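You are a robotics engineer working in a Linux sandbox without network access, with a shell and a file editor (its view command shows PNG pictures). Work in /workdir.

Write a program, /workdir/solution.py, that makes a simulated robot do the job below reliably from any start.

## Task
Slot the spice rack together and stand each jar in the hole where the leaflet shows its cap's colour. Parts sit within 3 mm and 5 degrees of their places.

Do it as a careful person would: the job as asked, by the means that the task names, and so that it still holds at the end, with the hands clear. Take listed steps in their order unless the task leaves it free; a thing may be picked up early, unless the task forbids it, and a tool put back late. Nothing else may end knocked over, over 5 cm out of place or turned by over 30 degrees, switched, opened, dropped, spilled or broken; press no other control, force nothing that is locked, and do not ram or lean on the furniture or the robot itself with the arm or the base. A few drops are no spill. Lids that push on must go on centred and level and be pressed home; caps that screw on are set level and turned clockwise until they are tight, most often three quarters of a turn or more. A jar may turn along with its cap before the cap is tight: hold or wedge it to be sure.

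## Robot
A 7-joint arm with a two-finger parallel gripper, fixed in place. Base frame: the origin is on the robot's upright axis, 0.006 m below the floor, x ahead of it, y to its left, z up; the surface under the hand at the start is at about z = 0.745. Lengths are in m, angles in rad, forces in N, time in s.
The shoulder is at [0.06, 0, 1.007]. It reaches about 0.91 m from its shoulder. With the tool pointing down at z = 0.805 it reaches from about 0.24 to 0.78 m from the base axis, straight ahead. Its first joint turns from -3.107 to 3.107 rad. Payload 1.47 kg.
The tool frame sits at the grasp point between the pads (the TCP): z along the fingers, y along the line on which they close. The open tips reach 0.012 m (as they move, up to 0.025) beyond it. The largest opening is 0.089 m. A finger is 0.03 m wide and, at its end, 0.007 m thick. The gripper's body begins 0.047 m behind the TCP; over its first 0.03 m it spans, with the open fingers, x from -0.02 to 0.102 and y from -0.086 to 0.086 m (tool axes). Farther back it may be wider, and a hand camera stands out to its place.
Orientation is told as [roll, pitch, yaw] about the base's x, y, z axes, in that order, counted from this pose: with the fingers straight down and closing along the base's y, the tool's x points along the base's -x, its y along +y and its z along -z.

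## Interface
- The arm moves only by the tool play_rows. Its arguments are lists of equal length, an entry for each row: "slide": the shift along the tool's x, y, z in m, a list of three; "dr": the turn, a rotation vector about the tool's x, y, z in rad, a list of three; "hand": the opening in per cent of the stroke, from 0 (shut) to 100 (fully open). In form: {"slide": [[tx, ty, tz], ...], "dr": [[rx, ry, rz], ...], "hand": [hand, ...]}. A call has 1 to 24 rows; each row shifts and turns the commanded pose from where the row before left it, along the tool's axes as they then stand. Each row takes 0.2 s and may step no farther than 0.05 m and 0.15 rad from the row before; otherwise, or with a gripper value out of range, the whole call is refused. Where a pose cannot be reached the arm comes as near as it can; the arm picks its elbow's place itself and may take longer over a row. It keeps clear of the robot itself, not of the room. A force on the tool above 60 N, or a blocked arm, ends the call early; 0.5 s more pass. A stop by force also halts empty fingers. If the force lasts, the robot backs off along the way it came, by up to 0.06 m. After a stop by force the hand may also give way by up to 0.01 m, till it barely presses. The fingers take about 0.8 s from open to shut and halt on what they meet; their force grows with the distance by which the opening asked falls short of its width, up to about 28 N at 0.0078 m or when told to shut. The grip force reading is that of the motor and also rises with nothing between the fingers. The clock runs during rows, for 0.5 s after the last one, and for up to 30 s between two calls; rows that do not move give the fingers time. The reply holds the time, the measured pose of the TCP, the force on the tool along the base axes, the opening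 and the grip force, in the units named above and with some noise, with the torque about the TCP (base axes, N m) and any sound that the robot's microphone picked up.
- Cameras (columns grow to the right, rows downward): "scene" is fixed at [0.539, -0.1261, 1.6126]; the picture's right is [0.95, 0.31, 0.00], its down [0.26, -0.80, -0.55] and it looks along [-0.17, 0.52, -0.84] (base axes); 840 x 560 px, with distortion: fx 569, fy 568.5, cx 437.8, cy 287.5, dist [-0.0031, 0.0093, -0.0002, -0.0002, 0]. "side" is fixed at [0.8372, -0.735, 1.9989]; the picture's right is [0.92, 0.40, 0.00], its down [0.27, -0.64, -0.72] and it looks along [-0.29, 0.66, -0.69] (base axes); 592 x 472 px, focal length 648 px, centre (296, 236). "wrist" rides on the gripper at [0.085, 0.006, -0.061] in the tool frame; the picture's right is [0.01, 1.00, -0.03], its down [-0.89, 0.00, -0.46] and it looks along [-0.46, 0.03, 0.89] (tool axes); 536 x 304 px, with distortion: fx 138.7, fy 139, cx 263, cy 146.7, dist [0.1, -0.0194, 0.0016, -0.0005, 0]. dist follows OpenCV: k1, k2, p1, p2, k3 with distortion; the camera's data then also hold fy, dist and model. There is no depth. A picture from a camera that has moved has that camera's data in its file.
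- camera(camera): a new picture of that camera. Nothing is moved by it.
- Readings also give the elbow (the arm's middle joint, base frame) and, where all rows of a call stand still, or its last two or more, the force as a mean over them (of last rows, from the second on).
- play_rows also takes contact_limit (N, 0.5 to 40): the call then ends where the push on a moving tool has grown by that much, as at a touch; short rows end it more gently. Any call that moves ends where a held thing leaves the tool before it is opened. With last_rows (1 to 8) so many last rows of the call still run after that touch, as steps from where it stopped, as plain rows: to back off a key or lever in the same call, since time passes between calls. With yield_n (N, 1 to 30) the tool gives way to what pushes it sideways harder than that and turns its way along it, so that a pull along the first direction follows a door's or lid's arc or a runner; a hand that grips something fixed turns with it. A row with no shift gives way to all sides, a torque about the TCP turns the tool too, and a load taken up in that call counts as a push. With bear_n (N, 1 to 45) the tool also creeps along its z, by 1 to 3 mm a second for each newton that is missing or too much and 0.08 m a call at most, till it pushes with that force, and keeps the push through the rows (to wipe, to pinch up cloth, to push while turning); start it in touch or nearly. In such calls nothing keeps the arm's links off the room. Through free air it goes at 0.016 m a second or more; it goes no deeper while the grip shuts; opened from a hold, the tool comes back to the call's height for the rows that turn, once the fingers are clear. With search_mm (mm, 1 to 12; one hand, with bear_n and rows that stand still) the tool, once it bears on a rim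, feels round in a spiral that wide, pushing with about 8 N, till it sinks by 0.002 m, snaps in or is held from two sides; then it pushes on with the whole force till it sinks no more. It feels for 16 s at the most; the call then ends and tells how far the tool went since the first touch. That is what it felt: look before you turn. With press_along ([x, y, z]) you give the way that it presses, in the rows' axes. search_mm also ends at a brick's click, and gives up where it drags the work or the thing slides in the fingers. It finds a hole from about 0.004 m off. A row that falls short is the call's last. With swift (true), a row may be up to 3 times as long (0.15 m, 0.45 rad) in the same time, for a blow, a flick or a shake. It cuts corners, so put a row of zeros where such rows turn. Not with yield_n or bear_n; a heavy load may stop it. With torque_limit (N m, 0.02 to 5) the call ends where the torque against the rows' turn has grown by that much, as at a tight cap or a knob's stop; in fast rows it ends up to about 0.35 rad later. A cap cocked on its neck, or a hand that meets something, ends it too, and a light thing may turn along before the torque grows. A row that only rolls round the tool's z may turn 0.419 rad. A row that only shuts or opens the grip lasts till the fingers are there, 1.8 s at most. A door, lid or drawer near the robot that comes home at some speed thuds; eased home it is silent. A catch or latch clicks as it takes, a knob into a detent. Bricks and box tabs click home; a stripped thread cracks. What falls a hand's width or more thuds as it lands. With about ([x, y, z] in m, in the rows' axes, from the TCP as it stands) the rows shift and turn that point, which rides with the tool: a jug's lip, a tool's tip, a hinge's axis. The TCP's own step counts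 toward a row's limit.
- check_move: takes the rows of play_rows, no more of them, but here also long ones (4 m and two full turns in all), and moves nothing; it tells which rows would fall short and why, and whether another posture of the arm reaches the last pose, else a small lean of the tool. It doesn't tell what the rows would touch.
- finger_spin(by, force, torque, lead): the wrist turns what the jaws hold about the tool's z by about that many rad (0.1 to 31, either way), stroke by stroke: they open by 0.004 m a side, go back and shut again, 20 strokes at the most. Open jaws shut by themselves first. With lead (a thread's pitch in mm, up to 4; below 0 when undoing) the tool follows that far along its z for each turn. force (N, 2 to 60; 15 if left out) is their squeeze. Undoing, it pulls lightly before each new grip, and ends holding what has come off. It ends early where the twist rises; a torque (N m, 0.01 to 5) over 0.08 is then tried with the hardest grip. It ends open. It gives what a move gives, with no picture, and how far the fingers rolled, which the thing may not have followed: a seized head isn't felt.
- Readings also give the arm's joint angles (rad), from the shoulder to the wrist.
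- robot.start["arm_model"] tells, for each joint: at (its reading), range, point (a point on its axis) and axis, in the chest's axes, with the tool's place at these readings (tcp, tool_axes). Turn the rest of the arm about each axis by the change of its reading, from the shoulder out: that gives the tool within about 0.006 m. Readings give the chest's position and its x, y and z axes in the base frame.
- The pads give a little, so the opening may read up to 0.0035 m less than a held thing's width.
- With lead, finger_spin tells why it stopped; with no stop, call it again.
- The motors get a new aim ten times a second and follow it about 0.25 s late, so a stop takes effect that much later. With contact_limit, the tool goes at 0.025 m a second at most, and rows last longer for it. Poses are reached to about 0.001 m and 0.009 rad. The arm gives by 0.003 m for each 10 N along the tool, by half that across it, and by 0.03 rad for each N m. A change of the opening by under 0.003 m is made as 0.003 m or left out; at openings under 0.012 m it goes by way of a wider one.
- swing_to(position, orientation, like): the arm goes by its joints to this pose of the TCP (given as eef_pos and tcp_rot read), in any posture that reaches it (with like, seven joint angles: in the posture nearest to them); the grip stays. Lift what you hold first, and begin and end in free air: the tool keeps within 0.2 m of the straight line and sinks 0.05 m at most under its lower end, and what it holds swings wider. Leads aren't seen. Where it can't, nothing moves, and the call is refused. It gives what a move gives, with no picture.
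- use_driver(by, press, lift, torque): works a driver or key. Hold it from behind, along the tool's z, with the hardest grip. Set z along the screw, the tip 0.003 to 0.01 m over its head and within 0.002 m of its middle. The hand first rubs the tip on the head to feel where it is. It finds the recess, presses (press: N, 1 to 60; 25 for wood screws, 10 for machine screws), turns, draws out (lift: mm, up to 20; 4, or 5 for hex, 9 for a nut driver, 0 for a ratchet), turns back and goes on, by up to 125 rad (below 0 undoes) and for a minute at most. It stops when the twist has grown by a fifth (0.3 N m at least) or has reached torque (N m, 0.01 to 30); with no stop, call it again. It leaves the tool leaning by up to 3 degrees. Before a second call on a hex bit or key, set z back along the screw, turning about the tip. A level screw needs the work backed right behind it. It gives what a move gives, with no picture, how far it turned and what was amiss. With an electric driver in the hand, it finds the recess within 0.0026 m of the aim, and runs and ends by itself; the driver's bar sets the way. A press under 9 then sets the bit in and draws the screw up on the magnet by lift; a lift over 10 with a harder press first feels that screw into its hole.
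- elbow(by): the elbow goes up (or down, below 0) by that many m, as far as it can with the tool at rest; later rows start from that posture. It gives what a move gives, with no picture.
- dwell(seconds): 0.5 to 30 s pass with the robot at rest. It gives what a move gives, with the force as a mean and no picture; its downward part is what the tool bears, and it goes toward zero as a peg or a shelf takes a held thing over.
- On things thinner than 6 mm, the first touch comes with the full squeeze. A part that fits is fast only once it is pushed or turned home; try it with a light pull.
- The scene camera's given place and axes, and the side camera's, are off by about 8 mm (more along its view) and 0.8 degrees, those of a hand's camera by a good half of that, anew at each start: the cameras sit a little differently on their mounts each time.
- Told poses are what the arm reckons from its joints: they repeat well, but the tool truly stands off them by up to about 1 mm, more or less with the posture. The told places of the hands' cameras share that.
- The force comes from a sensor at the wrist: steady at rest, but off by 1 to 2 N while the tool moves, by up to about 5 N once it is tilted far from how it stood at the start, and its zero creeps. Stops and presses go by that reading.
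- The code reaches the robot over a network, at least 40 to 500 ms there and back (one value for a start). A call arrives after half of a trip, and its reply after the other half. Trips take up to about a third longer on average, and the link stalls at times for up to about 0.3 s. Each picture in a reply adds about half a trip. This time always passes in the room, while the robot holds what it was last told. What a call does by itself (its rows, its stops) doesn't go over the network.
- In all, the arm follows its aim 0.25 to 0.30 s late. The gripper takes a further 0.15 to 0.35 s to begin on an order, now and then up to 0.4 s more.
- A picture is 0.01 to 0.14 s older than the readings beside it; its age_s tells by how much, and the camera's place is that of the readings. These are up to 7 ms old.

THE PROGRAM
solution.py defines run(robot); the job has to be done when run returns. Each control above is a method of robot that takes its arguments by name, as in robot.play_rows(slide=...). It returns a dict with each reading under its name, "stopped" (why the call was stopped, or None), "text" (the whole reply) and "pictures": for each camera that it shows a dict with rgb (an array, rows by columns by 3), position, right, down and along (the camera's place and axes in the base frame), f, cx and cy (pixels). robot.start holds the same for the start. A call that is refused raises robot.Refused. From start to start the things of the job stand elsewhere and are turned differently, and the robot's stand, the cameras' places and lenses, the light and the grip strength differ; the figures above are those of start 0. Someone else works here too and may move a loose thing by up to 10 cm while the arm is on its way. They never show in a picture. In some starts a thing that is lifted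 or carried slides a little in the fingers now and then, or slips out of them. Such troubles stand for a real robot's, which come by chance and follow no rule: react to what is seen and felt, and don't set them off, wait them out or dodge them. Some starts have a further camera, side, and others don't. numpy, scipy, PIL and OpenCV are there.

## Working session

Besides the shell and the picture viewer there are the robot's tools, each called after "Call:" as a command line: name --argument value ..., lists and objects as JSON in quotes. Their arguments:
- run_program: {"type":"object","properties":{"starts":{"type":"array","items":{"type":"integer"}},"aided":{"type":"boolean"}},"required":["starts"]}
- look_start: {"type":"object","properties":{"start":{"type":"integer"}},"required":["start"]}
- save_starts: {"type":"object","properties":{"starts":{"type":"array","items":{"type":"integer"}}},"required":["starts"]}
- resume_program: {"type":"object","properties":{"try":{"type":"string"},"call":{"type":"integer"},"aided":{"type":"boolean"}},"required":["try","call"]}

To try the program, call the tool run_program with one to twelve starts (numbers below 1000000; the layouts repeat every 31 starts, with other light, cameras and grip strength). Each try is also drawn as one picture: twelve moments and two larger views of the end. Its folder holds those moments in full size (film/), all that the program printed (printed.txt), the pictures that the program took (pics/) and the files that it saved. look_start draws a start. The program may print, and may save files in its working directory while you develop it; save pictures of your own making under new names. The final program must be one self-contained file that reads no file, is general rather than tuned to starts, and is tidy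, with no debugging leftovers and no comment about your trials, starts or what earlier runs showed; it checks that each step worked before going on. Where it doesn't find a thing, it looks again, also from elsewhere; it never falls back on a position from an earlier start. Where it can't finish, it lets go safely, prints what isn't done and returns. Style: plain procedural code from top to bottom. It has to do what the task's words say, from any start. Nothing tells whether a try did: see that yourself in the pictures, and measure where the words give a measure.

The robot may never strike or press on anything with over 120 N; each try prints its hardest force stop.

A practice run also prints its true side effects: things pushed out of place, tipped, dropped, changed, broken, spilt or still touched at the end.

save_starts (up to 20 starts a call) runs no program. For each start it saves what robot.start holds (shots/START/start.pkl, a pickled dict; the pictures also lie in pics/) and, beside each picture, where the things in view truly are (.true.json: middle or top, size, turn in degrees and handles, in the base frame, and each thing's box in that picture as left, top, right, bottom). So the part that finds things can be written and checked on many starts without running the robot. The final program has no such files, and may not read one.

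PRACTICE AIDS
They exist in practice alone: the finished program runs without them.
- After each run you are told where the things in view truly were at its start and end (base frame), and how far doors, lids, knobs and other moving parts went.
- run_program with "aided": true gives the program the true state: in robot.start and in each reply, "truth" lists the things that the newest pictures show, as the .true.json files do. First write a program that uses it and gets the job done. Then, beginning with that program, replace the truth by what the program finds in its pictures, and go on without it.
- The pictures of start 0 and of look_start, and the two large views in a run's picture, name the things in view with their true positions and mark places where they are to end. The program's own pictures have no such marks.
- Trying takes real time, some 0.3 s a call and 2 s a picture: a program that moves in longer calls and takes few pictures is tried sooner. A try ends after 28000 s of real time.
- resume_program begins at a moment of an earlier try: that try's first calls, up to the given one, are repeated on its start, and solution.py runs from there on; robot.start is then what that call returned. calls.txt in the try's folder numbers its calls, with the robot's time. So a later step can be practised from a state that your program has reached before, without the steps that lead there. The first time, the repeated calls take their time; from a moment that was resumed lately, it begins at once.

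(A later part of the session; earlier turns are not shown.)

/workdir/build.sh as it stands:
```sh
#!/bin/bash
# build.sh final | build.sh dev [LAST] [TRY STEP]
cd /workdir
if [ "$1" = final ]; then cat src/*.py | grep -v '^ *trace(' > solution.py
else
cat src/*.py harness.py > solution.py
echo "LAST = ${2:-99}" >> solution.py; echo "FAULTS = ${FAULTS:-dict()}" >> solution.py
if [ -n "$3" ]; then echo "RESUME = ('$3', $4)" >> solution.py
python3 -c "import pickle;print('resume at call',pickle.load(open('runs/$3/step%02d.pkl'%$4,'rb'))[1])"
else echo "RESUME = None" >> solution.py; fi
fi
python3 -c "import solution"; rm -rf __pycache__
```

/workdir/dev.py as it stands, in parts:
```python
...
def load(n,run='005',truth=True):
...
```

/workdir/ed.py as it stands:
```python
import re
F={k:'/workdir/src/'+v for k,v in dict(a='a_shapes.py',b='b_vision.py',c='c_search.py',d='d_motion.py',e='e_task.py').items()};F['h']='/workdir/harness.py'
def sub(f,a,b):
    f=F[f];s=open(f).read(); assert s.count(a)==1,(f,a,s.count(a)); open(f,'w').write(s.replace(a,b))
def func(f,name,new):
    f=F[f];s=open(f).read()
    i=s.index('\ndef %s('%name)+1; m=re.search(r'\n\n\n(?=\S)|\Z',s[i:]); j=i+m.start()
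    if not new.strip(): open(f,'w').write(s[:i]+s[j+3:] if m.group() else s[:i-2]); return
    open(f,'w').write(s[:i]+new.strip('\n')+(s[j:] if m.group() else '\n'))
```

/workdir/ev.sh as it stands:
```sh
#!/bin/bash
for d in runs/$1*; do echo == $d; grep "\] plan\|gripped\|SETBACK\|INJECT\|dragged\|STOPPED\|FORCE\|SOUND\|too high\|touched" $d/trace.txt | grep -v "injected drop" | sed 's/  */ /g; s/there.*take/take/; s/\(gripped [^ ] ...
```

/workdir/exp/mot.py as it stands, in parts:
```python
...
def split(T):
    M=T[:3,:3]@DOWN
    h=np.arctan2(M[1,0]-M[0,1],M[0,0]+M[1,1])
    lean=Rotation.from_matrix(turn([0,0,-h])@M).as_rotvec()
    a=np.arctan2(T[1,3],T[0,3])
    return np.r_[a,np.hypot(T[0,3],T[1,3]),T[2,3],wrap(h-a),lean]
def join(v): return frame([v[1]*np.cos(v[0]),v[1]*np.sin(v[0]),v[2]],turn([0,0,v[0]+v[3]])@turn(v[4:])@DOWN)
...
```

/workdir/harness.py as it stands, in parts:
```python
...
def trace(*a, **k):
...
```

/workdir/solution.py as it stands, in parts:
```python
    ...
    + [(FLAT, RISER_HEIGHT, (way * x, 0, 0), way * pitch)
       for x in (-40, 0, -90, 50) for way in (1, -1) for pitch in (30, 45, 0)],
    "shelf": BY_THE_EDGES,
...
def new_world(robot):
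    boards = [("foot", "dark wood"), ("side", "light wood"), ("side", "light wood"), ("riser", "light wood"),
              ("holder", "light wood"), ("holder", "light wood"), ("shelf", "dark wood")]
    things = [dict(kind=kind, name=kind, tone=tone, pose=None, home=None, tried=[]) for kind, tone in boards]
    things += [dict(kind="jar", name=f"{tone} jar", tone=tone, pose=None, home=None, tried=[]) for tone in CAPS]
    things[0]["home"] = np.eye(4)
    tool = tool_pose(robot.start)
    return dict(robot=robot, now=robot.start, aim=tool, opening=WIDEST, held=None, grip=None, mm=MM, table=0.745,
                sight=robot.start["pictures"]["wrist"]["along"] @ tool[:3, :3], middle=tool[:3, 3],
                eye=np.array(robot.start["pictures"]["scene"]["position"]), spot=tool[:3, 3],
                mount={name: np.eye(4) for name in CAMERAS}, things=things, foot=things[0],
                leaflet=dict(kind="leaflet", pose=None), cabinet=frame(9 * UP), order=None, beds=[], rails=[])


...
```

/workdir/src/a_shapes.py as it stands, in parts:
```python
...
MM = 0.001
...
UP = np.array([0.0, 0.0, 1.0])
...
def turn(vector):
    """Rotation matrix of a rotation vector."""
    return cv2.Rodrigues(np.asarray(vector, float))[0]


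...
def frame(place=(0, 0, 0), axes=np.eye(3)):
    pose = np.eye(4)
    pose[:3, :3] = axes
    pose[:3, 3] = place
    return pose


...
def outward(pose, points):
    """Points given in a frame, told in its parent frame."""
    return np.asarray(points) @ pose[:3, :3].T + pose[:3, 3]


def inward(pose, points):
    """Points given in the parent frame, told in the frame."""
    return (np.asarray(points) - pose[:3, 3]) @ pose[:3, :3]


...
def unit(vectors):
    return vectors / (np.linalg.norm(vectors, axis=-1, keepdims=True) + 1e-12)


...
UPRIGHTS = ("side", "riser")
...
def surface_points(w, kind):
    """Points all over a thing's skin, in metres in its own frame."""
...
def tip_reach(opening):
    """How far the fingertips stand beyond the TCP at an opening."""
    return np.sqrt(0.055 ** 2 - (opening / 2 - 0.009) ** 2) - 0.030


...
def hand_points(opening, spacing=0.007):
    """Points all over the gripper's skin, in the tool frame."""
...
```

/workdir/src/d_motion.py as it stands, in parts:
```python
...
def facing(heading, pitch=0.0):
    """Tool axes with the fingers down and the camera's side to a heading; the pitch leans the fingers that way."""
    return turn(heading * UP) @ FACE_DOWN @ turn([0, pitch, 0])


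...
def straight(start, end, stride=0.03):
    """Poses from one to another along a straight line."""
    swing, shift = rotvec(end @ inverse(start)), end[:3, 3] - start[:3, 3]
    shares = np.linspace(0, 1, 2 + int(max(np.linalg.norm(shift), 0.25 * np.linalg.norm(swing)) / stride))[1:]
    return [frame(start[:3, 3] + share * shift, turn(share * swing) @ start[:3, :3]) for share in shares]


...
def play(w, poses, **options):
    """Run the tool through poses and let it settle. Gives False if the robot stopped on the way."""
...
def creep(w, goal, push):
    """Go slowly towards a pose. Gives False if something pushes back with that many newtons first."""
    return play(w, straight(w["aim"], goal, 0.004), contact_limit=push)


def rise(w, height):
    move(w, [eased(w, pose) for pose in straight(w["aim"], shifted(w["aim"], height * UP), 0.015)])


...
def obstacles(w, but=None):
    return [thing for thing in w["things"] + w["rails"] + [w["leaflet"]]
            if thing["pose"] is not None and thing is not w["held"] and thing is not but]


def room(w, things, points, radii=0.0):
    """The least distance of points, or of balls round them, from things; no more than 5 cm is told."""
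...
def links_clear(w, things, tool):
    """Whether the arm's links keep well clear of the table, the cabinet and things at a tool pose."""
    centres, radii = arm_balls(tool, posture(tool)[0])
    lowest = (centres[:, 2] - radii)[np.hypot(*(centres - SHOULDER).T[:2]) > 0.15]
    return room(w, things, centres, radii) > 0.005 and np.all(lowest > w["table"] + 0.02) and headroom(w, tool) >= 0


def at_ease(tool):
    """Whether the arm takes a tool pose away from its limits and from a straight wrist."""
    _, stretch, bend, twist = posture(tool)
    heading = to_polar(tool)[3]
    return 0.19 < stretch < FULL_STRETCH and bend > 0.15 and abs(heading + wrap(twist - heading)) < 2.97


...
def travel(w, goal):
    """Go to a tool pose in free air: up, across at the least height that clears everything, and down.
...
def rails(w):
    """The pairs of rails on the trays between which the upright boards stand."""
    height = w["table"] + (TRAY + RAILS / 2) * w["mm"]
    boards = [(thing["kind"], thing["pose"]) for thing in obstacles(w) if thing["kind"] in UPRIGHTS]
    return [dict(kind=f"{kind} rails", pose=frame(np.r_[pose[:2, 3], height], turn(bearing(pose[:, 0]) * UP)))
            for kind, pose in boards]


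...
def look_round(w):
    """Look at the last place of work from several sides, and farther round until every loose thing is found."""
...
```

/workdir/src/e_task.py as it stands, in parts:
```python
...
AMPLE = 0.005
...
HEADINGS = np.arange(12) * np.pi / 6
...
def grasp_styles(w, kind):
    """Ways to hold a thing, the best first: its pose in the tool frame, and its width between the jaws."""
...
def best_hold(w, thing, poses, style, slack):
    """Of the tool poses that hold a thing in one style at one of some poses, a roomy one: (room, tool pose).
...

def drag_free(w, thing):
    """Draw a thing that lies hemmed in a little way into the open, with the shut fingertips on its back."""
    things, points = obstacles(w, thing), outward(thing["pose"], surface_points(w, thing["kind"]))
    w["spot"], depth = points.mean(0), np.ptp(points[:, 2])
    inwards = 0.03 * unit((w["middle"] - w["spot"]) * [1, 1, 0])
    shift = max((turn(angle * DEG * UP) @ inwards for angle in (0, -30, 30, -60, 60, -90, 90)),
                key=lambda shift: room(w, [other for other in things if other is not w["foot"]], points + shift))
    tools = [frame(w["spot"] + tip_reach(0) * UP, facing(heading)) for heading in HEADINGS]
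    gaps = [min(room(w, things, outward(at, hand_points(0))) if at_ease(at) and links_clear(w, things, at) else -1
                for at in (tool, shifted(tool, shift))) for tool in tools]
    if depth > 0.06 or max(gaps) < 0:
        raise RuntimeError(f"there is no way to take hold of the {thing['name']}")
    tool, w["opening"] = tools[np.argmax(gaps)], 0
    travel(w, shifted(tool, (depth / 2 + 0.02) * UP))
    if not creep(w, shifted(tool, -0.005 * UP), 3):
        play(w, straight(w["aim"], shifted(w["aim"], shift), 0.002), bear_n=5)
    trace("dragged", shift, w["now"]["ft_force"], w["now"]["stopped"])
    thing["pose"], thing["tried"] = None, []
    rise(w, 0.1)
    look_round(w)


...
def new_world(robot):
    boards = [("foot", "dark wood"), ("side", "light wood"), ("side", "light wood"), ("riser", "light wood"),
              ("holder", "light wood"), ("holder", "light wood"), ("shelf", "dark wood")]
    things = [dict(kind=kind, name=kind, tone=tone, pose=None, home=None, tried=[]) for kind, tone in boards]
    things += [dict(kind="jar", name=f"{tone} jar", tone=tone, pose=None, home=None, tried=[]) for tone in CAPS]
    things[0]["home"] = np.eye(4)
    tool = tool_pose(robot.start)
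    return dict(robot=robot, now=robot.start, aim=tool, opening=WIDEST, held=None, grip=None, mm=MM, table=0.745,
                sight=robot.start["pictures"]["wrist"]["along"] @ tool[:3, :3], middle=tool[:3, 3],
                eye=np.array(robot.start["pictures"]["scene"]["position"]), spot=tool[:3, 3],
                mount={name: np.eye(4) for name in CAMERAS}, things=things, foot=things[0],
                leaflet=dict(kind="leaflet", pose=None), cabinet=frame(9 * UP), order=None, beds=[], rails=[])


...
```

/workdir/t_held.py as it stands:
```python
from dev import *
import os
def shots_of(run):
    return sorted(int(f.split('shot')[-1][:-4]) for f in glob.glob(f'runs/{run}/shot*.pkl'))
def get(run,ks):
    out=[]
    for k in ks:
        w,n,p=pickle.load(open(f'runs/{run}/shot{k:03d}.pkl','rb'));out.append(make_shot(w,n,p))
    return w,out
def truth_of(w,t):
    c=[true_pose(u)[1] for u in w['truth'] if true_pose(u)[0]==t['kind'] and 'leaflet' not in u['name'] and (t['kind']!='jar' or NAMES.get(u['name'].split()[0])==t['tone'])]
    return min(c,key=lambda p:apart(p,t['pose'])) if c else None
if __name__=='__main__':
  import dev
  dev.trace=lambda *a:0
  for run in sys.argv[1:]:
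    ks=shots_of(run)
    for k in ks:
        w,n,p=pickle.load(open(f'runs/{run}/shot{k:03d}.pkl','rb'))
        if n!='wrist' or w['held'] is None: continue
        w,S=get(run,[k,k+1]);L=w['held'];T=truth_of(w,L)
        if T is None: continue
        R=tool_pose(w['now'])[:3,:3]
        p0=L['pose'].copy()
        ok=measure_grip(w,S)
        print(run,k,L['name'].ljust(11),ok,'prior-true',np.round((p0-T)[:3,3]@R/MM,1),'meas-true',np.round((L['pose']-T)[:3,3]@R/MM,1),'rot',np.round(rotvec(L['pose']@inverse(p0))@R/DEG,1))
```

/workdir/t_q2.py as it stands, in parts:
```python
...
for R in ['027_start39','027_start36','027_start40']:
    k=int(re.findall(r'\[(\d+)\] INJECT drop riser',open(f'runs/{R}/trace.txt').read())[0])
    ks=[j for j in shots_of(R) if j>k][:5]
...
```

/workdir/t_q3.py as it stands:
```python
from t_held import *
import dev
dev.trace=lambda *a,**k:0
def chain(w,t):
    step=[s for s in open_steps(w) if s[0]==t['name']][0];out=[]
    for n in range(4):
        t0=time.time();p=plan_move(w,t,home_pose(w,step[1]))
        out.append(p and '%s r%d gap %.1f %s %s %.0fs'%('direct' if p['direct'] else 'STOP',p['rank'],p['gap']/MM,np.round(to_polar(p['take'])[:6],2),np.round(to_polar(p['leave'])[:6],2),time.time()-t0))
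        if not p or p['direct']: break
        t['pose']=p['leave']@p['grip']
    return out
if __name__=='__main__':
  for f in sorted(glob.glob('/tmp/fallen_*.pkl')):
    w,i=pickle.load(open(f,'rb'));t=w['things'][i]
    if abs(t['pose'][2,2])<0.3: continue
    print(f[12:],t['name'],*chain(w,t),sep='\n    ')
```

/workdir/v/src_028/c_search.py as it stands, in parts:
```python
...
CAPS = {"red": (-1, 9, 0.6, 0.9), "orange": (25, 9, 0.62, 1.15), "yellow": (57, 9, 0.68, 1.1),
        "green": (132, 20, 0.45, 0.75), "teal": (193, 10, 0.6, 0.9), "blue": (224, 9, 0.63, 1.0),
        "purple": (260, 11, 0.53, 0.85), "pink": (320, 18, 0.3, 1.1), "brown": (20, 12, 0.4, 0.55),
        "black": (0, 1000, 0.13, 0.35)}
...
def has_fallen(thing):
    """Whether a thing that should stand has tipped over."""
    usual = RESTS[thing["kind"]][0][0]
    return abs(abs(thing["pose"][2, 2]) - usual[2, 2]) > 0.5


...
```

```bash
cd /workdir && ./ev.sh 029 110 | grep -v "side direct r[01] gap\|gripped 0.00"; ls runs/029_start39 | grep shot | tail -22 | tr '\n' ' '; grep -B3 "not between" runs/029_start36/trace.txt | cut -c1-150
```

```text
== runs/029_start35
[86] plan riser direct r0 gap 11.6 
[94] INJECT drop riser 0.065 [1.185 8.398]
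[109] plan riser direct r1 gap 11.5 
== runs/029_start36
[98] plan riser direct r0 gap 12.0 
[106] INJECT drop riser 0.062 [0.956 8.948]
[121] plan riser STOP r28 gap 2.7 
[127] gripped 0.0584 0.0584 [-0.6, 0.5, 0.0]
[141] plan riser direct r9 gap 6.8 
[149] SETBACK the riser is not between the fingers
[160] plan riser direct r9 gap 6.5 
[167] SETBACK the riser is not between the fingers
[178] plan riser direct r9 gap 6.5 
== runs/029_start38
[84] plan riser direct r0 gap 11.7 
[92] STOPPED stopped in row 5: the held thing left the tool; the commanded pose is now the measured one
[92] SETBACK the riser has slipped out of the fingers
[105] plan riser direct r1 gap 11.7 
[113] INJECT drop riser 0.05 [10.693 6.756]
[114] STOPPED stopped in row 3: the held thing left the tool; the commanded pose is now the measured one
[114] SETBACK the riser has slipped out of the fingers
[125] plan riser direct r2 gap 11.6 
== runs/029_start39
[84] plan riser direct r1 gap 11.6 
[92] INJECT drop riser 0.057 [16.065 -8.336]
[109] plan riser None
[113] dragged [ 0.03 -0.003 0. ] [-0.6, 0.0, 4.1] None
[124] plan riser None
[124] SETBACK 
[135] plan riser None
[135] SETBACK 
[146] plan riser None
[146] SETBACK 
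[159] plan riser None
[159] SETBACK 
shot122.pkl shot124.pkl shot127.pkl shot129.pkl shot131.pkl shot133.pkl shot135.pkl shot138.pkl shot140.pkl shot142.pkl shot144.pkl shot146.pkl shot149.pkl shot151.pkl shot154.pkl shot157.pkl shot159.pkl shot162.pkl shot164.pkl shot165.pkl shot167.pkl shot170.pkl [141] plan riser direct rank 9 gap 6.8 there 1.4 slack 0.02 take [0.5  0.55 0.84 0.94 0.   0.78] leave [ 0.43  0.52  0.8   1.02  0.   -0.78]
[145] refit riser 2.13 [273] [-0.  -0.5  0.4] [0.1 0.  0. ]
[149] gone? riser 0.0 59
[149] SETBACK the riser is not between the fingers
--
[160] plan riser direct rank 9 gap 6.5 there 1.4 slack 0.02 take [0.5  0.55 0.84 0.94 0.   0.78] leave [ 0.42  0.52  0.8   1.02  0.   -0.78]
[163] refit riser 2.02 [317] [ 0.  -0.6  0.5] [ 0. -0. -0.]
[167] gone? riser 0.01 57
[167] SETBACK the riser is not between the fingers
```

```bash
cd /workdir && python3 show.py 029_start39:107 029_start39:127 029_start39:131 029_start36:149 029_start36:148 029_start36:145
```

```text
029_start39:127 scene [0.306 0.403 0.753] normal [0.33 0.25 0.91] table 0.7362 [([0.306, 0.403, 0.753], 67)]
029_start39:131 wrist [0.306 0.403 0.753] normal [0.33 0.25 0.91] table 0.7362 [([0.306, 0.403, 0.753], 67)]
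029_start36:149 scene [0.538 0.241 0.85 ] normal [ 0.99 -0.13 -0.  ] table 0.7395 [([0.538, 0.242, 0.851], 90)]
029_start36:148 wrist [0.538 0.241 0.85 ] normal [ 0.99 -0.13 -0.  ] table 0.7395 [([0.538, 0.242, 0.851], 90)]
029_start36:145 scene [0.538 0.241 0.85 ] normal [-0.99  0.13  0.  ] table 0.7395 [([0.538, 0.242, 0.851], 90)]
```

View /workdir/v/a.png

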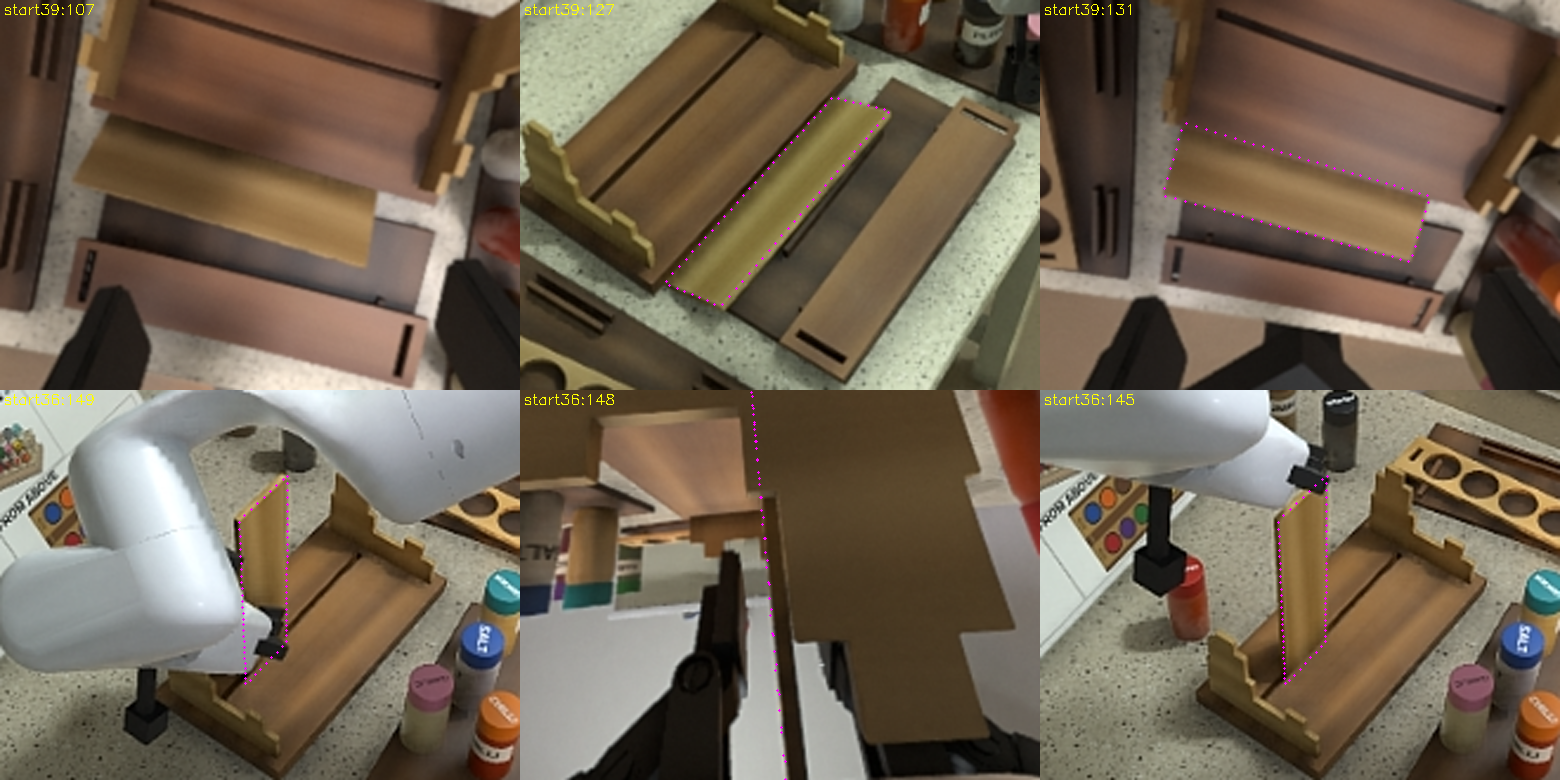

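```bash
cd /workdir && cat > /tmp/e.py <<'E'
import sys; sys.path.insert(0,'/workdir')
from ed import *
func('e','drag_free','''def drag_worth(w, thing, shift):
    """What dragging a thing promises: room for a grasp and no jar or side in the way, on a line not just tried."""
    pose = shifted(thing["pose"], shift)
    tall = [other for other in obstacles(w, thing) if other["kind"] in ("jar", "side", "leaflet")]
    gaps = [best_hold(w, thing, [pose], style, 0.01)[0] for style in grasp_styles(w, thing["kind"])]
    return (max(*gaps, -0.01) + 2 * min(room(w, tall, outward(pose, surface_points(w, thing["kind"]))), AMPLE)
            + 0.07 * shift @ unit(w["middle"] - pose[:3, 3]) - 0.4 * abs(shift @ unit(thing["dragged"])))


def drag_free(w, thing):
    """Draw a thing that lies hemmed in a little way into the open, with the shut fingertips on its back."""
    things, points = obstacles(w, thing), outward(thing["pose"], surface_points(w, thing["kind"]))
    w["spot"], depth = points.mean(0), np.ptp(points[:, 2])
    shift = max((0.025 * turn(heading * UP)[0] for heading in HEADINGS), key=lambda shift: drag_worth(w, thing, shift))
    tools = [frame(w["spot"] + (tip_reach(0) + 0.005) * UP, facing(heading)) for heading in HEADINGS]
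    gaps = [min(room(w, things, outward(at, hand_points(0))) if at_ease(at) and links_clear(w, things, at) else -1
                for at in (tool, shifted(tool, shift))) for tool in tools]
    if depth > 0.06 or max(gaps) < -0.003:
        raise RuntimeError(f"there is no way to take hold of the {thing['name']}")
    tool, w["opening"] = tools[np.argmax(gaps)], 0
    travel(w, shifted(tool, (depth / 2 + 0.015) * UP))
    if not creep(w, shifted(tool, -0.01 * UP), 3):
        play(w, straight(w["aim"], shifted(w["aim"], shift), 0.0015), bear_n=5)
    trace("dragged", shift, w["now"]["ft_force"], w["now"]["stopped"])
    thing.update(pose=None, tried=[], dragged=shift)
    rise(w, 0.1)
    look_round(w)
''')
sub('e','''    things = [dict(kind=kind, name=kind, tone=tone, pose=None, home=None, tried=[]) for kind, tone in boards]
    things += [dict(kind="jar", name=f"{tone} jar", tone=tone, pose=None, home=None, tried=[]) for tone in CAPS]
''','''    things = [dict(kind=kind, name=f"{tone} jar" if kind == "jar" else kind, tone=tone, pose=None, home=None,
                   tried=[], dragged=np.zeros(3)) for kind, tone in boards + [("jar", tone) for tone in CAPS]]
''')
E
python3 /tmp/e.py && cat > t_q7.py <<'E'
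from t_q3 import *
for a in sys.argv[1:]:
    run,k=a.split(':')
    w=pickle.load(open(f'runs/{run}/shot{int(k):03d}.pkl','rb'))[0]
    w0=pickle.load(open(f'runs/{run}/step01.pkl','rb'))[0];w0['rails']=[]
    w['rails']=rails(w0)
    t=[t for t in w['things'] if t['kind'] in UPRIGHTS and t['pose'] is not None and has_fallen(t)][0];t['dragged']=np.zeros(3)
    t0=time.time();S=[0.025*turn(h*UP)[0] for h in HEADINGS];W=[drag_worth(w,t,s) for s in S]
    print(a,'at',np.round(inward(w['foot']['pose'],t['pose'][:3,3])/MM),'best',np.round(S[np.argmax(W)]@w['foot']['pose'][:3,:3]/MM),np.round(np.array(W)/MM),'%.0fs'%(time.time()-t0))
E
python3 t_q7.py 028_start36:117 028_start38:131 028_start40:146 028_start39:143 029_start39:131 028_start39:186
```

```text
028_start36:117 at [247. -17.  12.] best [20. 15. -0.] [11. 12. 12. 12. 11. 10.  8. 10. 10. 10. 10. 11.] 3s
028_start38:131 at [  6. -77.   9.] best [ 14. -21.  -0.] [ 8.  8. 14. 17. 11. 12. -1. -2.  1. 10. 10. -1.] 3s
028_start40:146 at [ -32. -112.   -6.] best [24. -6. -0.] [ 4.  6. 14. 14. 14. 13. 14. 14. 11.  6.  6.  3.] 5s
028_start39:143 at [ 14. -79.  11.] best [-14. -21.  -0.] [ 2.  3.  4. 14. 16. 16. 16. 14.  6. 10. 13.  1.] 5s
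029_start39:131 at [ -13. -104.    8.] best [ -2. -25.   0.] [  2.  -5.   1.   2.   7.   9.   6.   2.   2.  -6.  -5. -11.] 6sTraceback (most recent call last):
  File "/workdir/t_q7.py", line 7, in <module>
    t=[t for t in w['things'] if t['kind'] in UPRIGHTS and t['pose'] is not None and has_fallen(t)][0];t['dragged']=np.zeros(3)
      ~~~~~~~~~~~~~~~~~~~~~~~~~~~~~~~~~~~~~~~~~~~~~~~~~~~~~~~~~~~~~~~~~~~~~~~~~~~~~~~~~~~~~~~~~~~~~^^^
IndexError: list index out of range
```

```bash
cd /workdir && FAULTS="dict(riser=1,carry=0.05,tilt=16)" ./build.sh dev 3 && tail -3 solution.py
```

```text
LAST = 3
FAULTS = dict(riser=1,carry=0.05,tilt=16)
RESUME = None
```

Call:
run_program --starts '[39,38,40]' --aided true

```text
start 39: the program ran to its end; ended at 675 s after 216 calls; force stops 0; side effects: none; picture: runs/030_start39/film.png
truly, at the start (base frame, m): spice rack foot middle [0.392, 0.448, 0.745], turned -56.0 degrees; stepped side middle [0.145, 0.489, 0.8], turned 129.0 degrees; jar holder middle [0.112, 0.655, 0.755], turned -135.0 degrees; stepped side middle [0.266, 0.587, 0.8], turned 129.0 degrees; jar holder middle [0.169, 0.591, 0.755], turned -134.0 degrees; riser board middle [0.307, 0.367, 0.776], turned 127.0 degrees; step shelf middle [0.246, 0.322, 0.755], turned 128.0 degrees; basil jar middle [0.397, 0.08, 0.787], turned 69.0 degrees; chilli jar middle [0.441, 0.243, 0.787], turned 15.0 degrees; cumin jar middle [0.635, 0.347, 0.78], turned 89.0 degrees; sumac jar middle [0.454, 0.127, 0.787], turned -162.0 degrees; ginger jar middle [0.531, 0.316, 0.787], turned -94.0 degrees; paprika jar middle [0.593, 0.177, 0.78], turned -71.0 degrees; garlic jar middle [0.35, 0.157, 0.787], turned -24.0 degrees; salt jar middle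 [0.482, 0.287, 0.787], turned 151.0 degrees; turmeric jar middle [0.488, 0.193, 0.787], turned -38.0 degrees
truly, at the end (base frame, m): spice rack foot middle [0.407, 0.448, 0.745], turned -54.0 degrees; stepped side middle [0.481, 0.345, 0.798], turned -54.0 degrees; jar holder middle [0.112, 0.655, 0.755], turned -135.0 degrees; stepped side middle [0.334, 0.551, 0.798], turned -54.0 degrees; jar holder middle [0.169, 0.591, 0.755], turned -134.0 degrees; riser board middle [0.309, 0.395, 0.744], turned 128.0 degrees; step shelf middle [0.227, 0.311, 0.755], turned 129.0 degrees; basil jar middle [0.397, 0.08, 0.787], turned 69.0 degrees; chilli jar middle [0.441, 0.243, 0.787], turned 15.0 degrees; cumin jar middle [0.635, 0.347, 0.78], turned 89.0 degrees; sumac jar middle [0.454, 0.127, 0.787], turned -162.0 degrees; ginger jar middle [0.531, 0.316, 0.787], turned -94.0 degrees; paprika jar middle [0.593, 0.177, 0.78], turned -71.0 degrees; garlic jar middle [0.35, 0.157, 0.787], turned -24.0 degrees; salt jar middle [0.482, 0.287, 0.787], turned 151.0 degrees; turmeric jar middle [0.488, 0.193, 0.787], turned -38.0 degrees
Setback: injected drop.
Setback: there is no way to take hold of the riser.
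Setback: there is no way to take hold of the riser.
Setback: there is no way to take hold of the riser.
Setback: there is no way to take hold of the riser.
CRASH SystemError('last step')

start 38: the program ran to its end; ended at 815 s after 227 calls; force stops 0; side effects: none; picture: runs/030_start38/film.png
truly, at the start (base frame, m): spice rack foot middle [0.262, 0.476, 0.752], turned -33.0 degrees; stepped side middle [-0.011, 0.481, 0.802], turned 138.0 degrees; jar holder middle [-0.055, 0.623, 0.761], turned -131.0 degrees; stepped side middle [0.101, 0.591, 0.802], turned 141.0 degrees; jar holder middle [0.005, 0.572, 0.761], turned -134.0 degrees; riser board middle [0.203, 0.365, 0.78], turned 137.0 degrees; step shelf middle [0.16, 0.32, 0.761], turned -45.0 degrees; sumac jar middle [0.482, 0.401, 0.792], turned -114.0 degrees; chilli jar middle [0.274, 0.139, 0.784], turned -169.0 degrees; cumin jar middle [0.369, 0.576, 0.784], turned -162.0 degrees; garlic jar middle [0.345, 0.244, 0.792], turned -147.0 degrees; ginger jar middle [0.371, 0.3, 0.792], turned 155.0 degrees; paprika jar middle [0.593, 0.496, 0.784], turned -31.0 degrees; salt jar middle [0.422, 0.362, 0.792], turned 113.0 degrees; pepper jar middle [0.439, 0.256, 0.792], turned -71.0 degrees; basil jar middle [0.333, 0.113, 0.784], turned -50.0 degrees
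truly, at the end (base frame, m): spice rack foot middle [0.263, 0.478, 0.752], turned -33.0 degrees; stepped side middle [0.361, 0.414, 0.8], turned -33.0 degrees; jar holder middle [-0.055, 0.623, 0.761], turned -131.0 degrees; stepped side middle [0.164, 0.541, 0.8], turned -32.0 degrees; jar holder middle [0.005, 0.572, 0.761], turned -134.0 degrees; riser board middle [0.21, 0.368, 0.75], turned 143.0 degrees; step shelf middle [0.136, 0.289, 0.761], turned -37.0 degrees; sumac jar middle [0.482, 0.4, 0.792], turned -114.0 degrees; chilli jar middle [0.274, 0.139, 0.784], turned -169.0 degrees; cumin jar middle [0.369, 0.576, 0.784], turned -162.0 degrees; garlic jar middle [0.346, 0.244, 0.792], turned -146.0 degrees; ginger jar middle [0.372, 0.299, 0.792], turned 155.0 degrees; paprika jar middle [0.593, 0.496, 0.784], turned -31.0 degrees; salt jar middle [0.422, 0.362, 0.792], turned 113.0 degrees; pepper jar middle [0.439, 0.256, 0.792], turned -71.0 degrees; basil jar middle [0.333, 0.113, 0.784], turned -50.0 degrees
Setback: injected drop.
Setback: there is no way to take hold of the riser.
Setback: there is no way to take hold of the riser.
Setback: there is no way to take hold of the riser.
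Setback: there is no way to take hold of the riser.
CRASH SystemError('last step')

start 40: the program ran to its end; ended at 618 s after 213 calls; force stops 0; side effects: none; picture: runs/030_start40/film.png
truly, at the start (base frame, m): spice rack foot middle [0.28, 0.551, 0.752], turned -46.0 degrees; stepped side middle [-0.004, 0.564, 0.804], turned 135.0 degrees; jar holder middle [-0.051, 0.717, 0.762], turned 55.0 degrees; stepped side middle [0.084, 0.671, 0.804], turned 136.0 degrees; jar holder middle [0.006, 0.66, 0.762], turned 53.0 degrees; riser board middle [0.17, 0.436, 0.782], turned 140.0 degrees; step shelf middle [0.124, 0.382, 0.762], turned -35.0 degrees; salt jar middle [0.41, 0.296, 0.793], turned 60.0 degrees; chilli jar middle [0.377, 0.356, 0.793], turned 121.0 degrees; cumin jar middle [0.367, 0.684, 0.785], turned 12.0 degrees; pepper jar middle [0.445, 0.538, 0.785], turned -159.0 degrees; ginger jar middle [0.362, 0.269, 0.793], turned 113.0 degrees; paprika jar middle [0.62, 0.498, 0.785], turned -169.0 degrees; sumac jar middle [0.232, 0.23, 0.785], turned -16.0 degrees; basil jar middle [0.523, 0.311, 0.785], turned 92.0 degrees; garlic jar middle [0.324, 0.199, 0.793], turned 3.0 degrees
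truly, at the end (base frame, m): spice rack foot middle [0.282, 0.553, 0.752], turned -46.0 degrees; stepped side middle [0.364, 0.467, 0.802], turned -47.0 degrees; jar holder middle [-0.051, 0.718, 0.762], turned 55.0 degrees; stepped side middle [0.199, 0.639, 0.802], turned -46.0 degrees; jar holder middle [0.006, 0.661, 0.762], turned 53.0 degrees; riser board middle [0.182, 0.466, 0.747], turned 140.0 degrees; step shelf middle [0.106, 0.367, 0.762], turned -32.0 degrees; salt jar middle [0.41, 0.296, 0.793], turned 60.0 degrees; chilli jar middle [0.377, 0.356, 0.793], turned 121.0 degrees; cumin jar middle [0.367, 0.684, 0.785], turned 12.0 degrees; pepper jar middle [0.445, 0.538, 0.785], turned -159.0 degrees; ginger jar middle [0.362, 0.269, 0.793], turned 113.0 degrees; paprika jar middle [0.62, 0.498, 0.785], turned -169.0 degrees; sumac jar middle [0.232, 0.23, 0.785], turned -16.0 degrees; basil jar middle [0.523, 0.311, 0.785], turned 92.0 degrees; garlic jar middle [0.324, 0.199, 0.793], turned 3.0 degrees
Setback: injected drop.
Setback: the fingers did not close on the riser.
Setback: the fingers did not close on the riser.
Setback: the fingers did not close on the riser.
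Setback: the fingers did not close on the riser.
CRASH SystemError('last step')
```

```bash
cd /workdir && ./ev.sh 030 90 | grep -v "direct r[01] gap\|gripped 0.00\|SETBACK $"; python3 - <<'E'
from t_held import *
a=[]
for r in (39,38,40):
    R='030_start%d'%r
    ks=[k for k in shots_of(R) if pickle.load(open(f'runs/{R}/shot{k:03d}.pkl','rb'))[1]=='scene']
    k0=[int(l[1:l.index(']')]) for l in open(f'runs/{R}/trace.txt') if 'INJECT' in l][0]
    ks=[k for k in ks if k>k0]
    a+=['%s:%d'%(R,k) for k in (ks[0],ks[2],ks[-2])]
open('/tmp/args','w').write(' '.join(a))
E
python3 show.py $(cat /tmp/args)
```

```text
== runs/030_start38
[90] INJECT drop riser 0.051 [-8.404 -5.501]
[105] plan riser None
[109] dragged [ 0. -0.025 0. ] [-0.8, 1.6, 3.9] None
[120] plan riser None
[124] dragged [0.025 0. 0. ] [0.1, 0.4, 5.3] None
[135] plan riser None
[139] dragged [ 0. -0.025 0. ] [-0.8, 3.0, 4.6] None
[150] plan riser None
[154] dragged [-0.025 -0. 0. ] [1.4, 0.4, 3.6] None
[165] plan riser None
[169] dragged [-0.013 0.022 0. ] [-1.4, -1.6, 7.0] None
[180] plan riser None
[192] plan riser None
[203] plan riser None
[215] plan riser None
== runs/030_start39
[111] INJECT drop riser 0.081 [12.766 9.601]
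[128] plan riser None
[132] dragged [ 0.022 -0.012 0. ] [-1.5, 1.3, 5.0] None
[143] plan riser None
[146] dragged [-0.012 -0.022 0. ] [0.4, 1.6, 4.6] None
[157] plan riser None
[161] dragged [-0.022 0.012 0. ] [1.6, -0.5, 4.9] None
[172] plan riser None
[183] plan riser None
[194] plan riser None
[205] plan riser None
== runs/030_start40
[90] INJECT drop riser 0.047 [ 2.36 -8.294]
[106] plan riser None
[109] dragged [-0.013 0.022 0. ] [0.8, -1.2, 5.2] None
[123] plan riser STOP r26 gap -1.1 
[128] touched [-0.2 0. 5.2]
[130] gripped 0.0519 0.0599 [-0.1, -0.1, 2.8]
[131] SETBACK did not close on the riser
[143] plan riser STOP r29 gap -0.5 
[147] touched [0. 0.6 5.1]
[149] gripped 0.0519 0.0599 [0.2, -0.7, 2.7]
[150] SETBACK did not close on the riser
[161] plan riser None
[164] dragged [-0.022 -0.012 0. ] [1.0, 0.1, 4.1] None
[175] plan riser STOP r26 gap 0.6 
[180] touched [-0.1 -0.1 -0.8]
[182] gripped 0.0519 0.0599 [0.5, 0.0, 3.0]
[183] SETBACK did not close on the riser
[195] plan riser STOP r29 gap 1.2 
[199] touched [-0.1 -0.1 -0.5]
[201] gripped 0.0519 0.0599 [0.7, 0.3, 3.1]
[202] SETBACK did not close on the riser
030_start39:197 scene [0.31  0.395 0.743] normal [0.12 0.09 0.99] table 0.7361 [([0.309, 0.395, 0.744], 99)]
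030_start38:206 scene [0.21  0.367 0.75 ] normal [0.09 0.13 0.99] table 0.7429 [([0.21, 0.368, 0.75], 82)]
030_start40:127 scene [0.202 0.478 0.746] normal [-0.01 -0.02  1.  ] table 0.744 [([0.202, 0.479, 0.747], 90)]
030_start40:198 scene [0.182 0.467 0.746] normal [0.03 0.04 1.  ] table 0.744 [([0.182, 0.467, 0.747], 90)]
```

View /workdir/v/a.png

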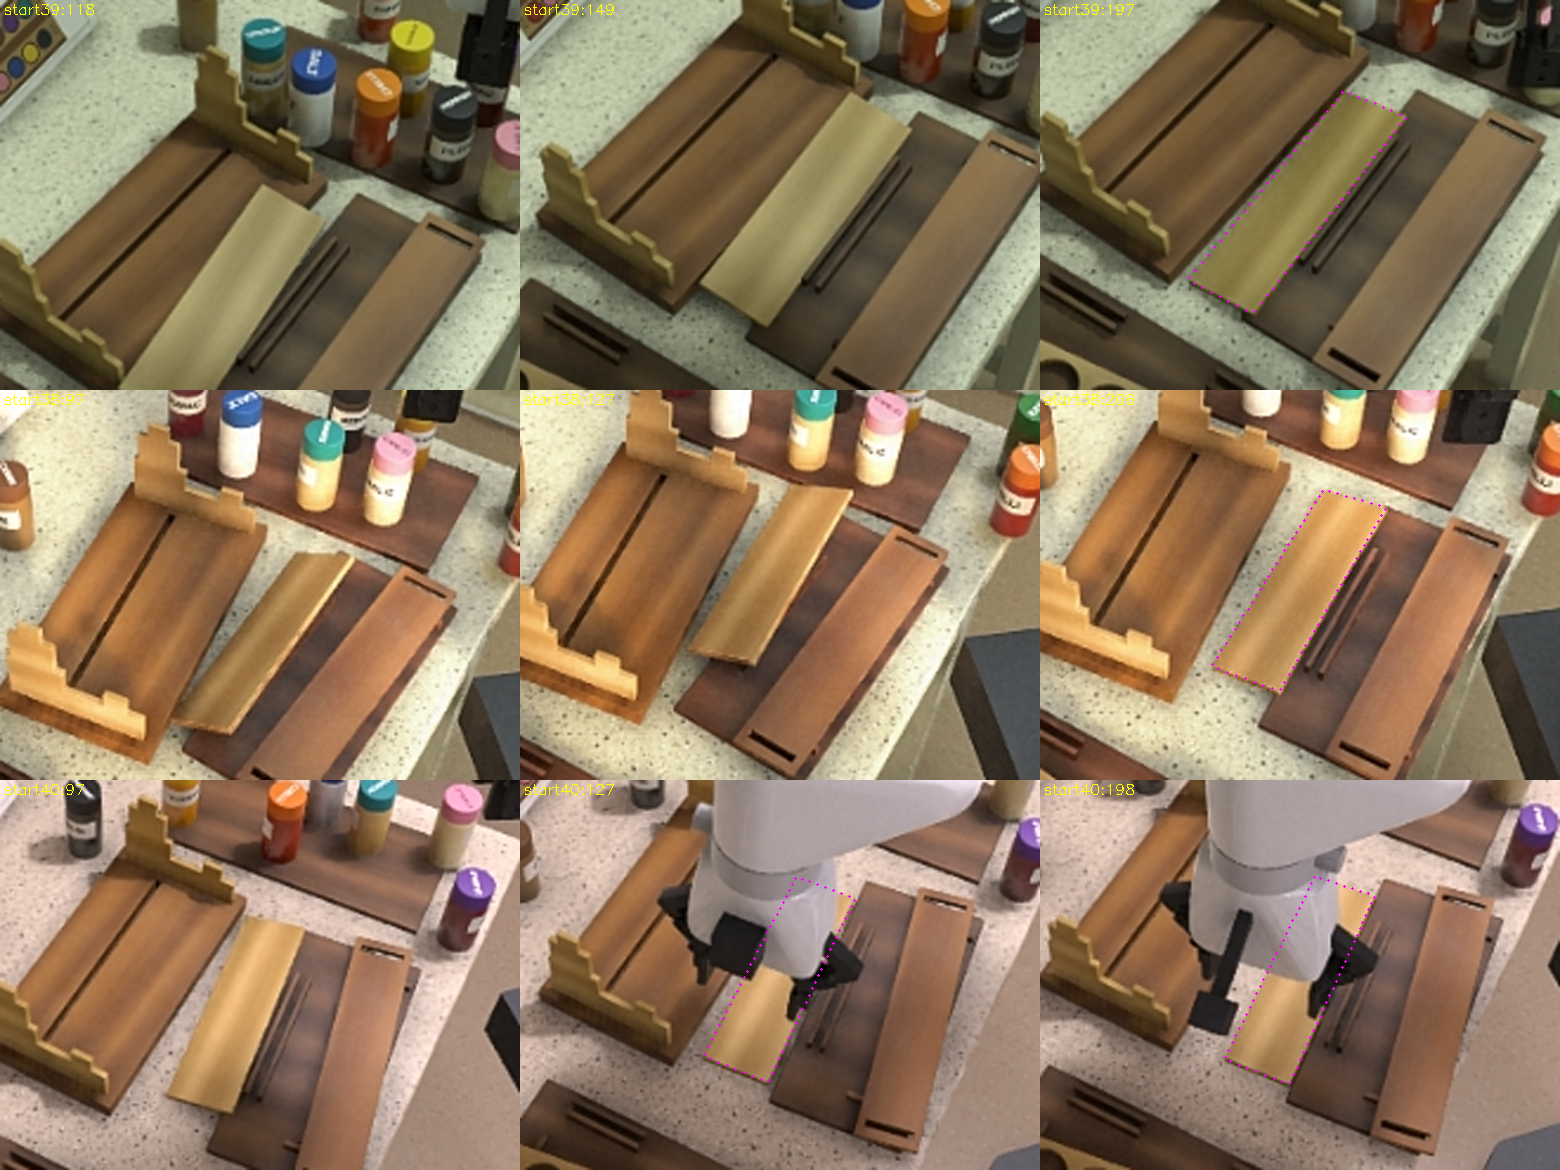

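```bash
cd /workdir && cp v/src_028/a_shapes.py v/src_028/d_motion.py src/ && cat > /tmp/e.py <<'E'
import sys; sys.path.insert(0,'/workdir')
from ed import *
sub('e',', rails=[])',')')
sub('e','for x in (-40, 0, -90, 50) for way','for x in (-90, -40, 0, 50) for way')
sub('e','''    """Draw a thing that lies hemmed in a little way into the open, with the shut fingertips on its back."""''',
'''    """Draw a thing that lies hemmed in aside with the shut fingertips, then halfway back off whatever it has met."""''')
sub('e','(0.025 * turn(heading','(0.028 * turn(heading')
sub('e','''        play(w, straight(w["aim"], shifted(w["aim"], shift), 0.0015), bear_n=5)
''','''        aside = shifted(w["aim"], shift)
        play(w, straight(w["aim"], aside, 0.0025) + straight(aside, shifted(aside, -shift / 2), 0.0025), bear_n=6)
''')
sub('e','''    pose = shifted(thing["pose"], shift)
    tall''','''    pose = shifted(thing["pose"], shift)
    tall''')
E
python3 /tmp/e.py && FAULTS="dict(riser=1,carry=0.05,tilt=16)" ./build.sh dev 3 && tail -3 solution.py; python3 lint.py
```

```text
LAST = 3
FAULTS = dict(riser=1,carry=0.05,tilt=16)
RESUME = None
unused {'_os'}
run unused {'survey', 'r', 'new_world'}
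run undefined {'traceback', '_Rb'}
run shadows {'survey', 'new_world'}
1922 lines
```

Call:
run_program --starts '[39,38,40]' --aided true

```text
start 39: the program ran to its end; ended at 455 s after 157 calls; force stops 0; side effects: none; picture: runs/031_start39/film.png
truly, at the start (base frame, m): spice rack foot middle [0.392, 0.448, 0.745], turned -56.0 degrees; stepped side middle [0.145, 0.489, 0.8], turned 129.0 degrees; jar holder middle [0.112, 0.655, 0.755], turned -135.0 degrees; stepped side middle [0.266, 0.587, 0.8], turned 129.0 degrees; jar holder middle [0.169, 0.591, 0.755], turned -134.0 degrees; riser board middle [0.307, 0.367, 0.776], turned 127.0 degrees; step shelf middle [0.246, 0.322, 0.755], turned 128.0 degrees; basil jar middle [0.397, 0.08, 0.787], turned 69.0 degrees; chilli jar middle [0.441, 0.243, 0.787], turned 15.0 degrees; cumin jar middle [0.635, 0.347, 0.78], turned 89.0 degrees; sumac jar middle [0.454, 0.127, 0.787], turned -162.0 degrees; ginger jar middle [0.531, 0.316, 0.787], turned -94.0 degrees; paprika jar middle [0.593, 0.177, 0.78], turned -71.0 degrees; garlic jar middle [0.35, 0.157, 0.787], turned -24.0 degrees; salt jar middle [0.482, 0.287, 0.787], turned 151.0 degrees; turmeric jar middle [0.488, 0.193, 0.787], turned -38.0 degrees
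truly, at the end (base frame, m): spice rack foot middle [0.394, 0.449, 0.745], turned -56.0 degrees; stepped side middle [0.465, 0.344, 0.798], turned -56.0 degrees; jar holder middle [0.112, 0.655, 0.755], turned -135.0 degrees; stepped side middle [0.321, 0.556, 0.798], turned -56.0 degrees; jar holder middle [0.169, 0.591, 0.755], turned -134.0 degrees; riser board middle [0.32, 0.44, 0.78], turned 118.0 degrees; step shelf middle [0.245, 0.322, 0.755], turned 128.0 degrees; basil jar middle [0.397, 0.08, 0.787], turned 69.0 degrees; chilli jar middle [0.441, 0.243, 0.787], turned 15.0 degrees; cumin jar middle [0.635, 0.347, 0.78], turned 89.0 degrees; sumac jar middle [0.454, 0.127, 0.787], turned -162.0 degrees; ginger jar middle [0.531, 0.316, 0.787], turned -94.0 degrees; paprika jar middle [0.593, 0.177, 0.78], turned -71.0 degrees; garlic jar middle [0.35, 0.157, 0.787], turned -24.0 degrees; salt jar middle [0.482, 0.287, 0.787], turned 151.0 degrees; turmeric jar middle [0.488, 0.193, 0.787], turned -38.0 degrees
Setback: injected drop.
Setback: there is no way to take hold of the riser.
Setback: there is no way to take hold of the riser.
Setback: there is no way to take hold of the riser.
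Setback: there is no way to take hold of the riser.
CRASH SystemError('last step')

start 38: the program ran to its end; ended at 1107 s after 279 calls; force stops 0; side effects: rack board b hangs over the edge; picture: runs/031_start38/film.png
truly, at the start (base frame, m): spice rack foot middle [0.262, 0.476, 0.752], turned -33.0 degrees; stepped side middle [-0.011, 0.481, 0.802], turned 138.0 degrees; jar holder middle [-0.055, 0.623, 0.761], turned -131.0 degrees; stepped side middle [0.101, 0.591, 0.802], turned 141.0 degrees; jar holder middle [0.005, 0.572, 0.761], turned -134.0 degrees; riser board middle [0.203, 0.365, 0.78], turned 137.0 degrees; step shelf middle [0.16, 0.32, 0.761], turned -45.0 degrees; sumac jar middle [0.482, 0.401, 0.792], turned -114.0 degrees; chilli jar middle [0.274, 0.139, 0.784], turned -169.0 degrees; cumin jar middle [0.369, 0.576, 0.784], turned -162.0 degrees; garlic jar middle [0.345, 0.244, 0.792], turned -147.0 degrees; ginger jar middle [0.371, 0.3, 0.792], turned 155.0 degrees; paprika jar middle [0.593, 0.496, 0.784], turned -31.0 degrees; salt jar middle [0.422, 0.362, 0.792], turned 113.0 degrees; pepper jar middle [0.439, 0.256, 0.792], turned -71.0 degrees; basil jar middle [0.333, 0.113, 0.784], turned -50.0 degrees
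truly, at the end (base frame, m): spice rack foot middle [0.263, 0.479, 0.752], turned -33.0 degrees; stepped side middle [0.362, 0.415, 0.8], turned -33.0 degrees; jar holder middle [-0.055, 0.623, 0.761], turned -131.0 degrees; stepped side middle [0.165, 0.542, 0.8], turned -33.0 degrees; jar holder middle [0.005, 0.572, 0.761], turned -134.0 degrees; riser board middle [0.223, 0.347, 0.746], turned 138.0 degrees; step shelf middle [0.132, 0.269, 0.761], turned -42.0 degrees; sumac jar middle [0.482, 0.4, 0.792], turned -114.0 degrees; chilli jar middle [0.274, 0.139, 0.784], turned -169.0 degrees; cumin jar middle [0.369, 0.576, 0.784], turned -162.0 degrees; garlic jar middle [0.346, 0.243, 0.792], turned -146.0 degrees; ginger jar middle [0.372, 0.299, 0.792], turned 155.0 degrees; paprika jar middle [0.593, 0.496, 0.784], turned -31.0 degrees; salt jar middle [0.422, 0.362, 0.792], turned 113.0 degrees; pepper jar middle [0.439, 0.256, 0.792], turned -71.0 degrees; basil jar middle [0.333, 0.113, 0.784], turned -50.0 degrees
Setback: injected drop.
CRASH SystemError('last step')

start 40: the program ran to its end; ended at 566 s after 199 calls; force stops 0; side effects: none; picture: runs/031_start40/film.png
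truly, at the start (base frame, m): spice rack foot middle [0.28, 0.551, 0.752], turned -46.0 degrees; stepped side middle [-0.004, 0.564, 0.804], turned 135.0 degrees; jar holder middle [-0.051, 0.717, 0.762], turned 55.0 degrees; stepped side middle [0.084, 0.671, 0.804], turned 136.0 degrees; jar holder middle [0.006, 0.66, 0.762], turned 53.0 degrees; riser board middle [0.17, 0.436, 0.782], turned 140.0 degrees; step shelf middle [0.124, 0.382, 0.762], turned -35.0 degrees; salt jar middle [0.41, 0.296, 0.793], turned 60.0 degrees; chilli jar middle [0.377, 0.356, 0.793], turned 121.0 degrees; cumin jar middle [0.367, 0.684, 0.785], turned 12.0 degrees; pepper jar middle [0.445, 0.538, 0.785], turned -159.0 degrees; ginger jar middle [0.362, 0.269, 0.793], turned 113.0 degrees; paprika jar middle [0.62, 0.498, 0.785], turned -169.0 degrees; sumac jar middle [0.232, 0.23, 0.785], turned -16.0 degrees; basil jar middle [0.523, 0.311, 0.785], turned 92.0 degrees; garlic jar middle [0.324, 0.199, 0.793], turned 3.0 degrees
truly, at the end (base frame, m): spice rack foot middle [0.281, 0.553, 0.752], turned -46.0 degrees; stepped side middle [0.363, 0.467, 0.802], turned -46.0 degrees; jar holder middle [-0.051, 0.717, 0.762], turned 55.0 degrees; stepped side middle [0.198, 0.639, 0.802], turned -46.0 degrees; jar holder middle [0.006, 0.66, 0.762], turned 53.0 degrees; riser board middle [0.192, 0.472, 0.747], turned 138.0 degrees; step shelf middle [0.11, 0.378, 0.762], turned -34.0 degrees; salt jar middle [0.41, 0.296, 0.793], turned 60.0 degrees; chilli jar middle [0.377, 0.356, 0.793], turned 121.0 degrees; cumin jar middle [0.367, 0.684, 0.785], turned 12.0 degrees; pepper jar middle [0.445, 0.538, 0.785], turned -159.0 degrees; ginger jar middle [0.362, 0.269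, 0.793], turned 113.0 degrees; paprika jar middle [0.62, 0.498, 0.785], turned -169.0 degrees; sumac jar middle [0.232, 0.23, 0.785], turned -16.0 degrees; basil jar middle [0.523, 0.311, 0.785], turned 92.0 degrees; garlic jar middle [0.324, 0.199, 0.793], turned 3.0 degrees
Setback: injected drop.
Setback: the fingers did not close on the riser.
Setback: the fingers did not close on the riser.
Setback: the fingers did not close on the riser.
Setback: the fingers did not close on the riser.
CRASH SystemError('last step')
```

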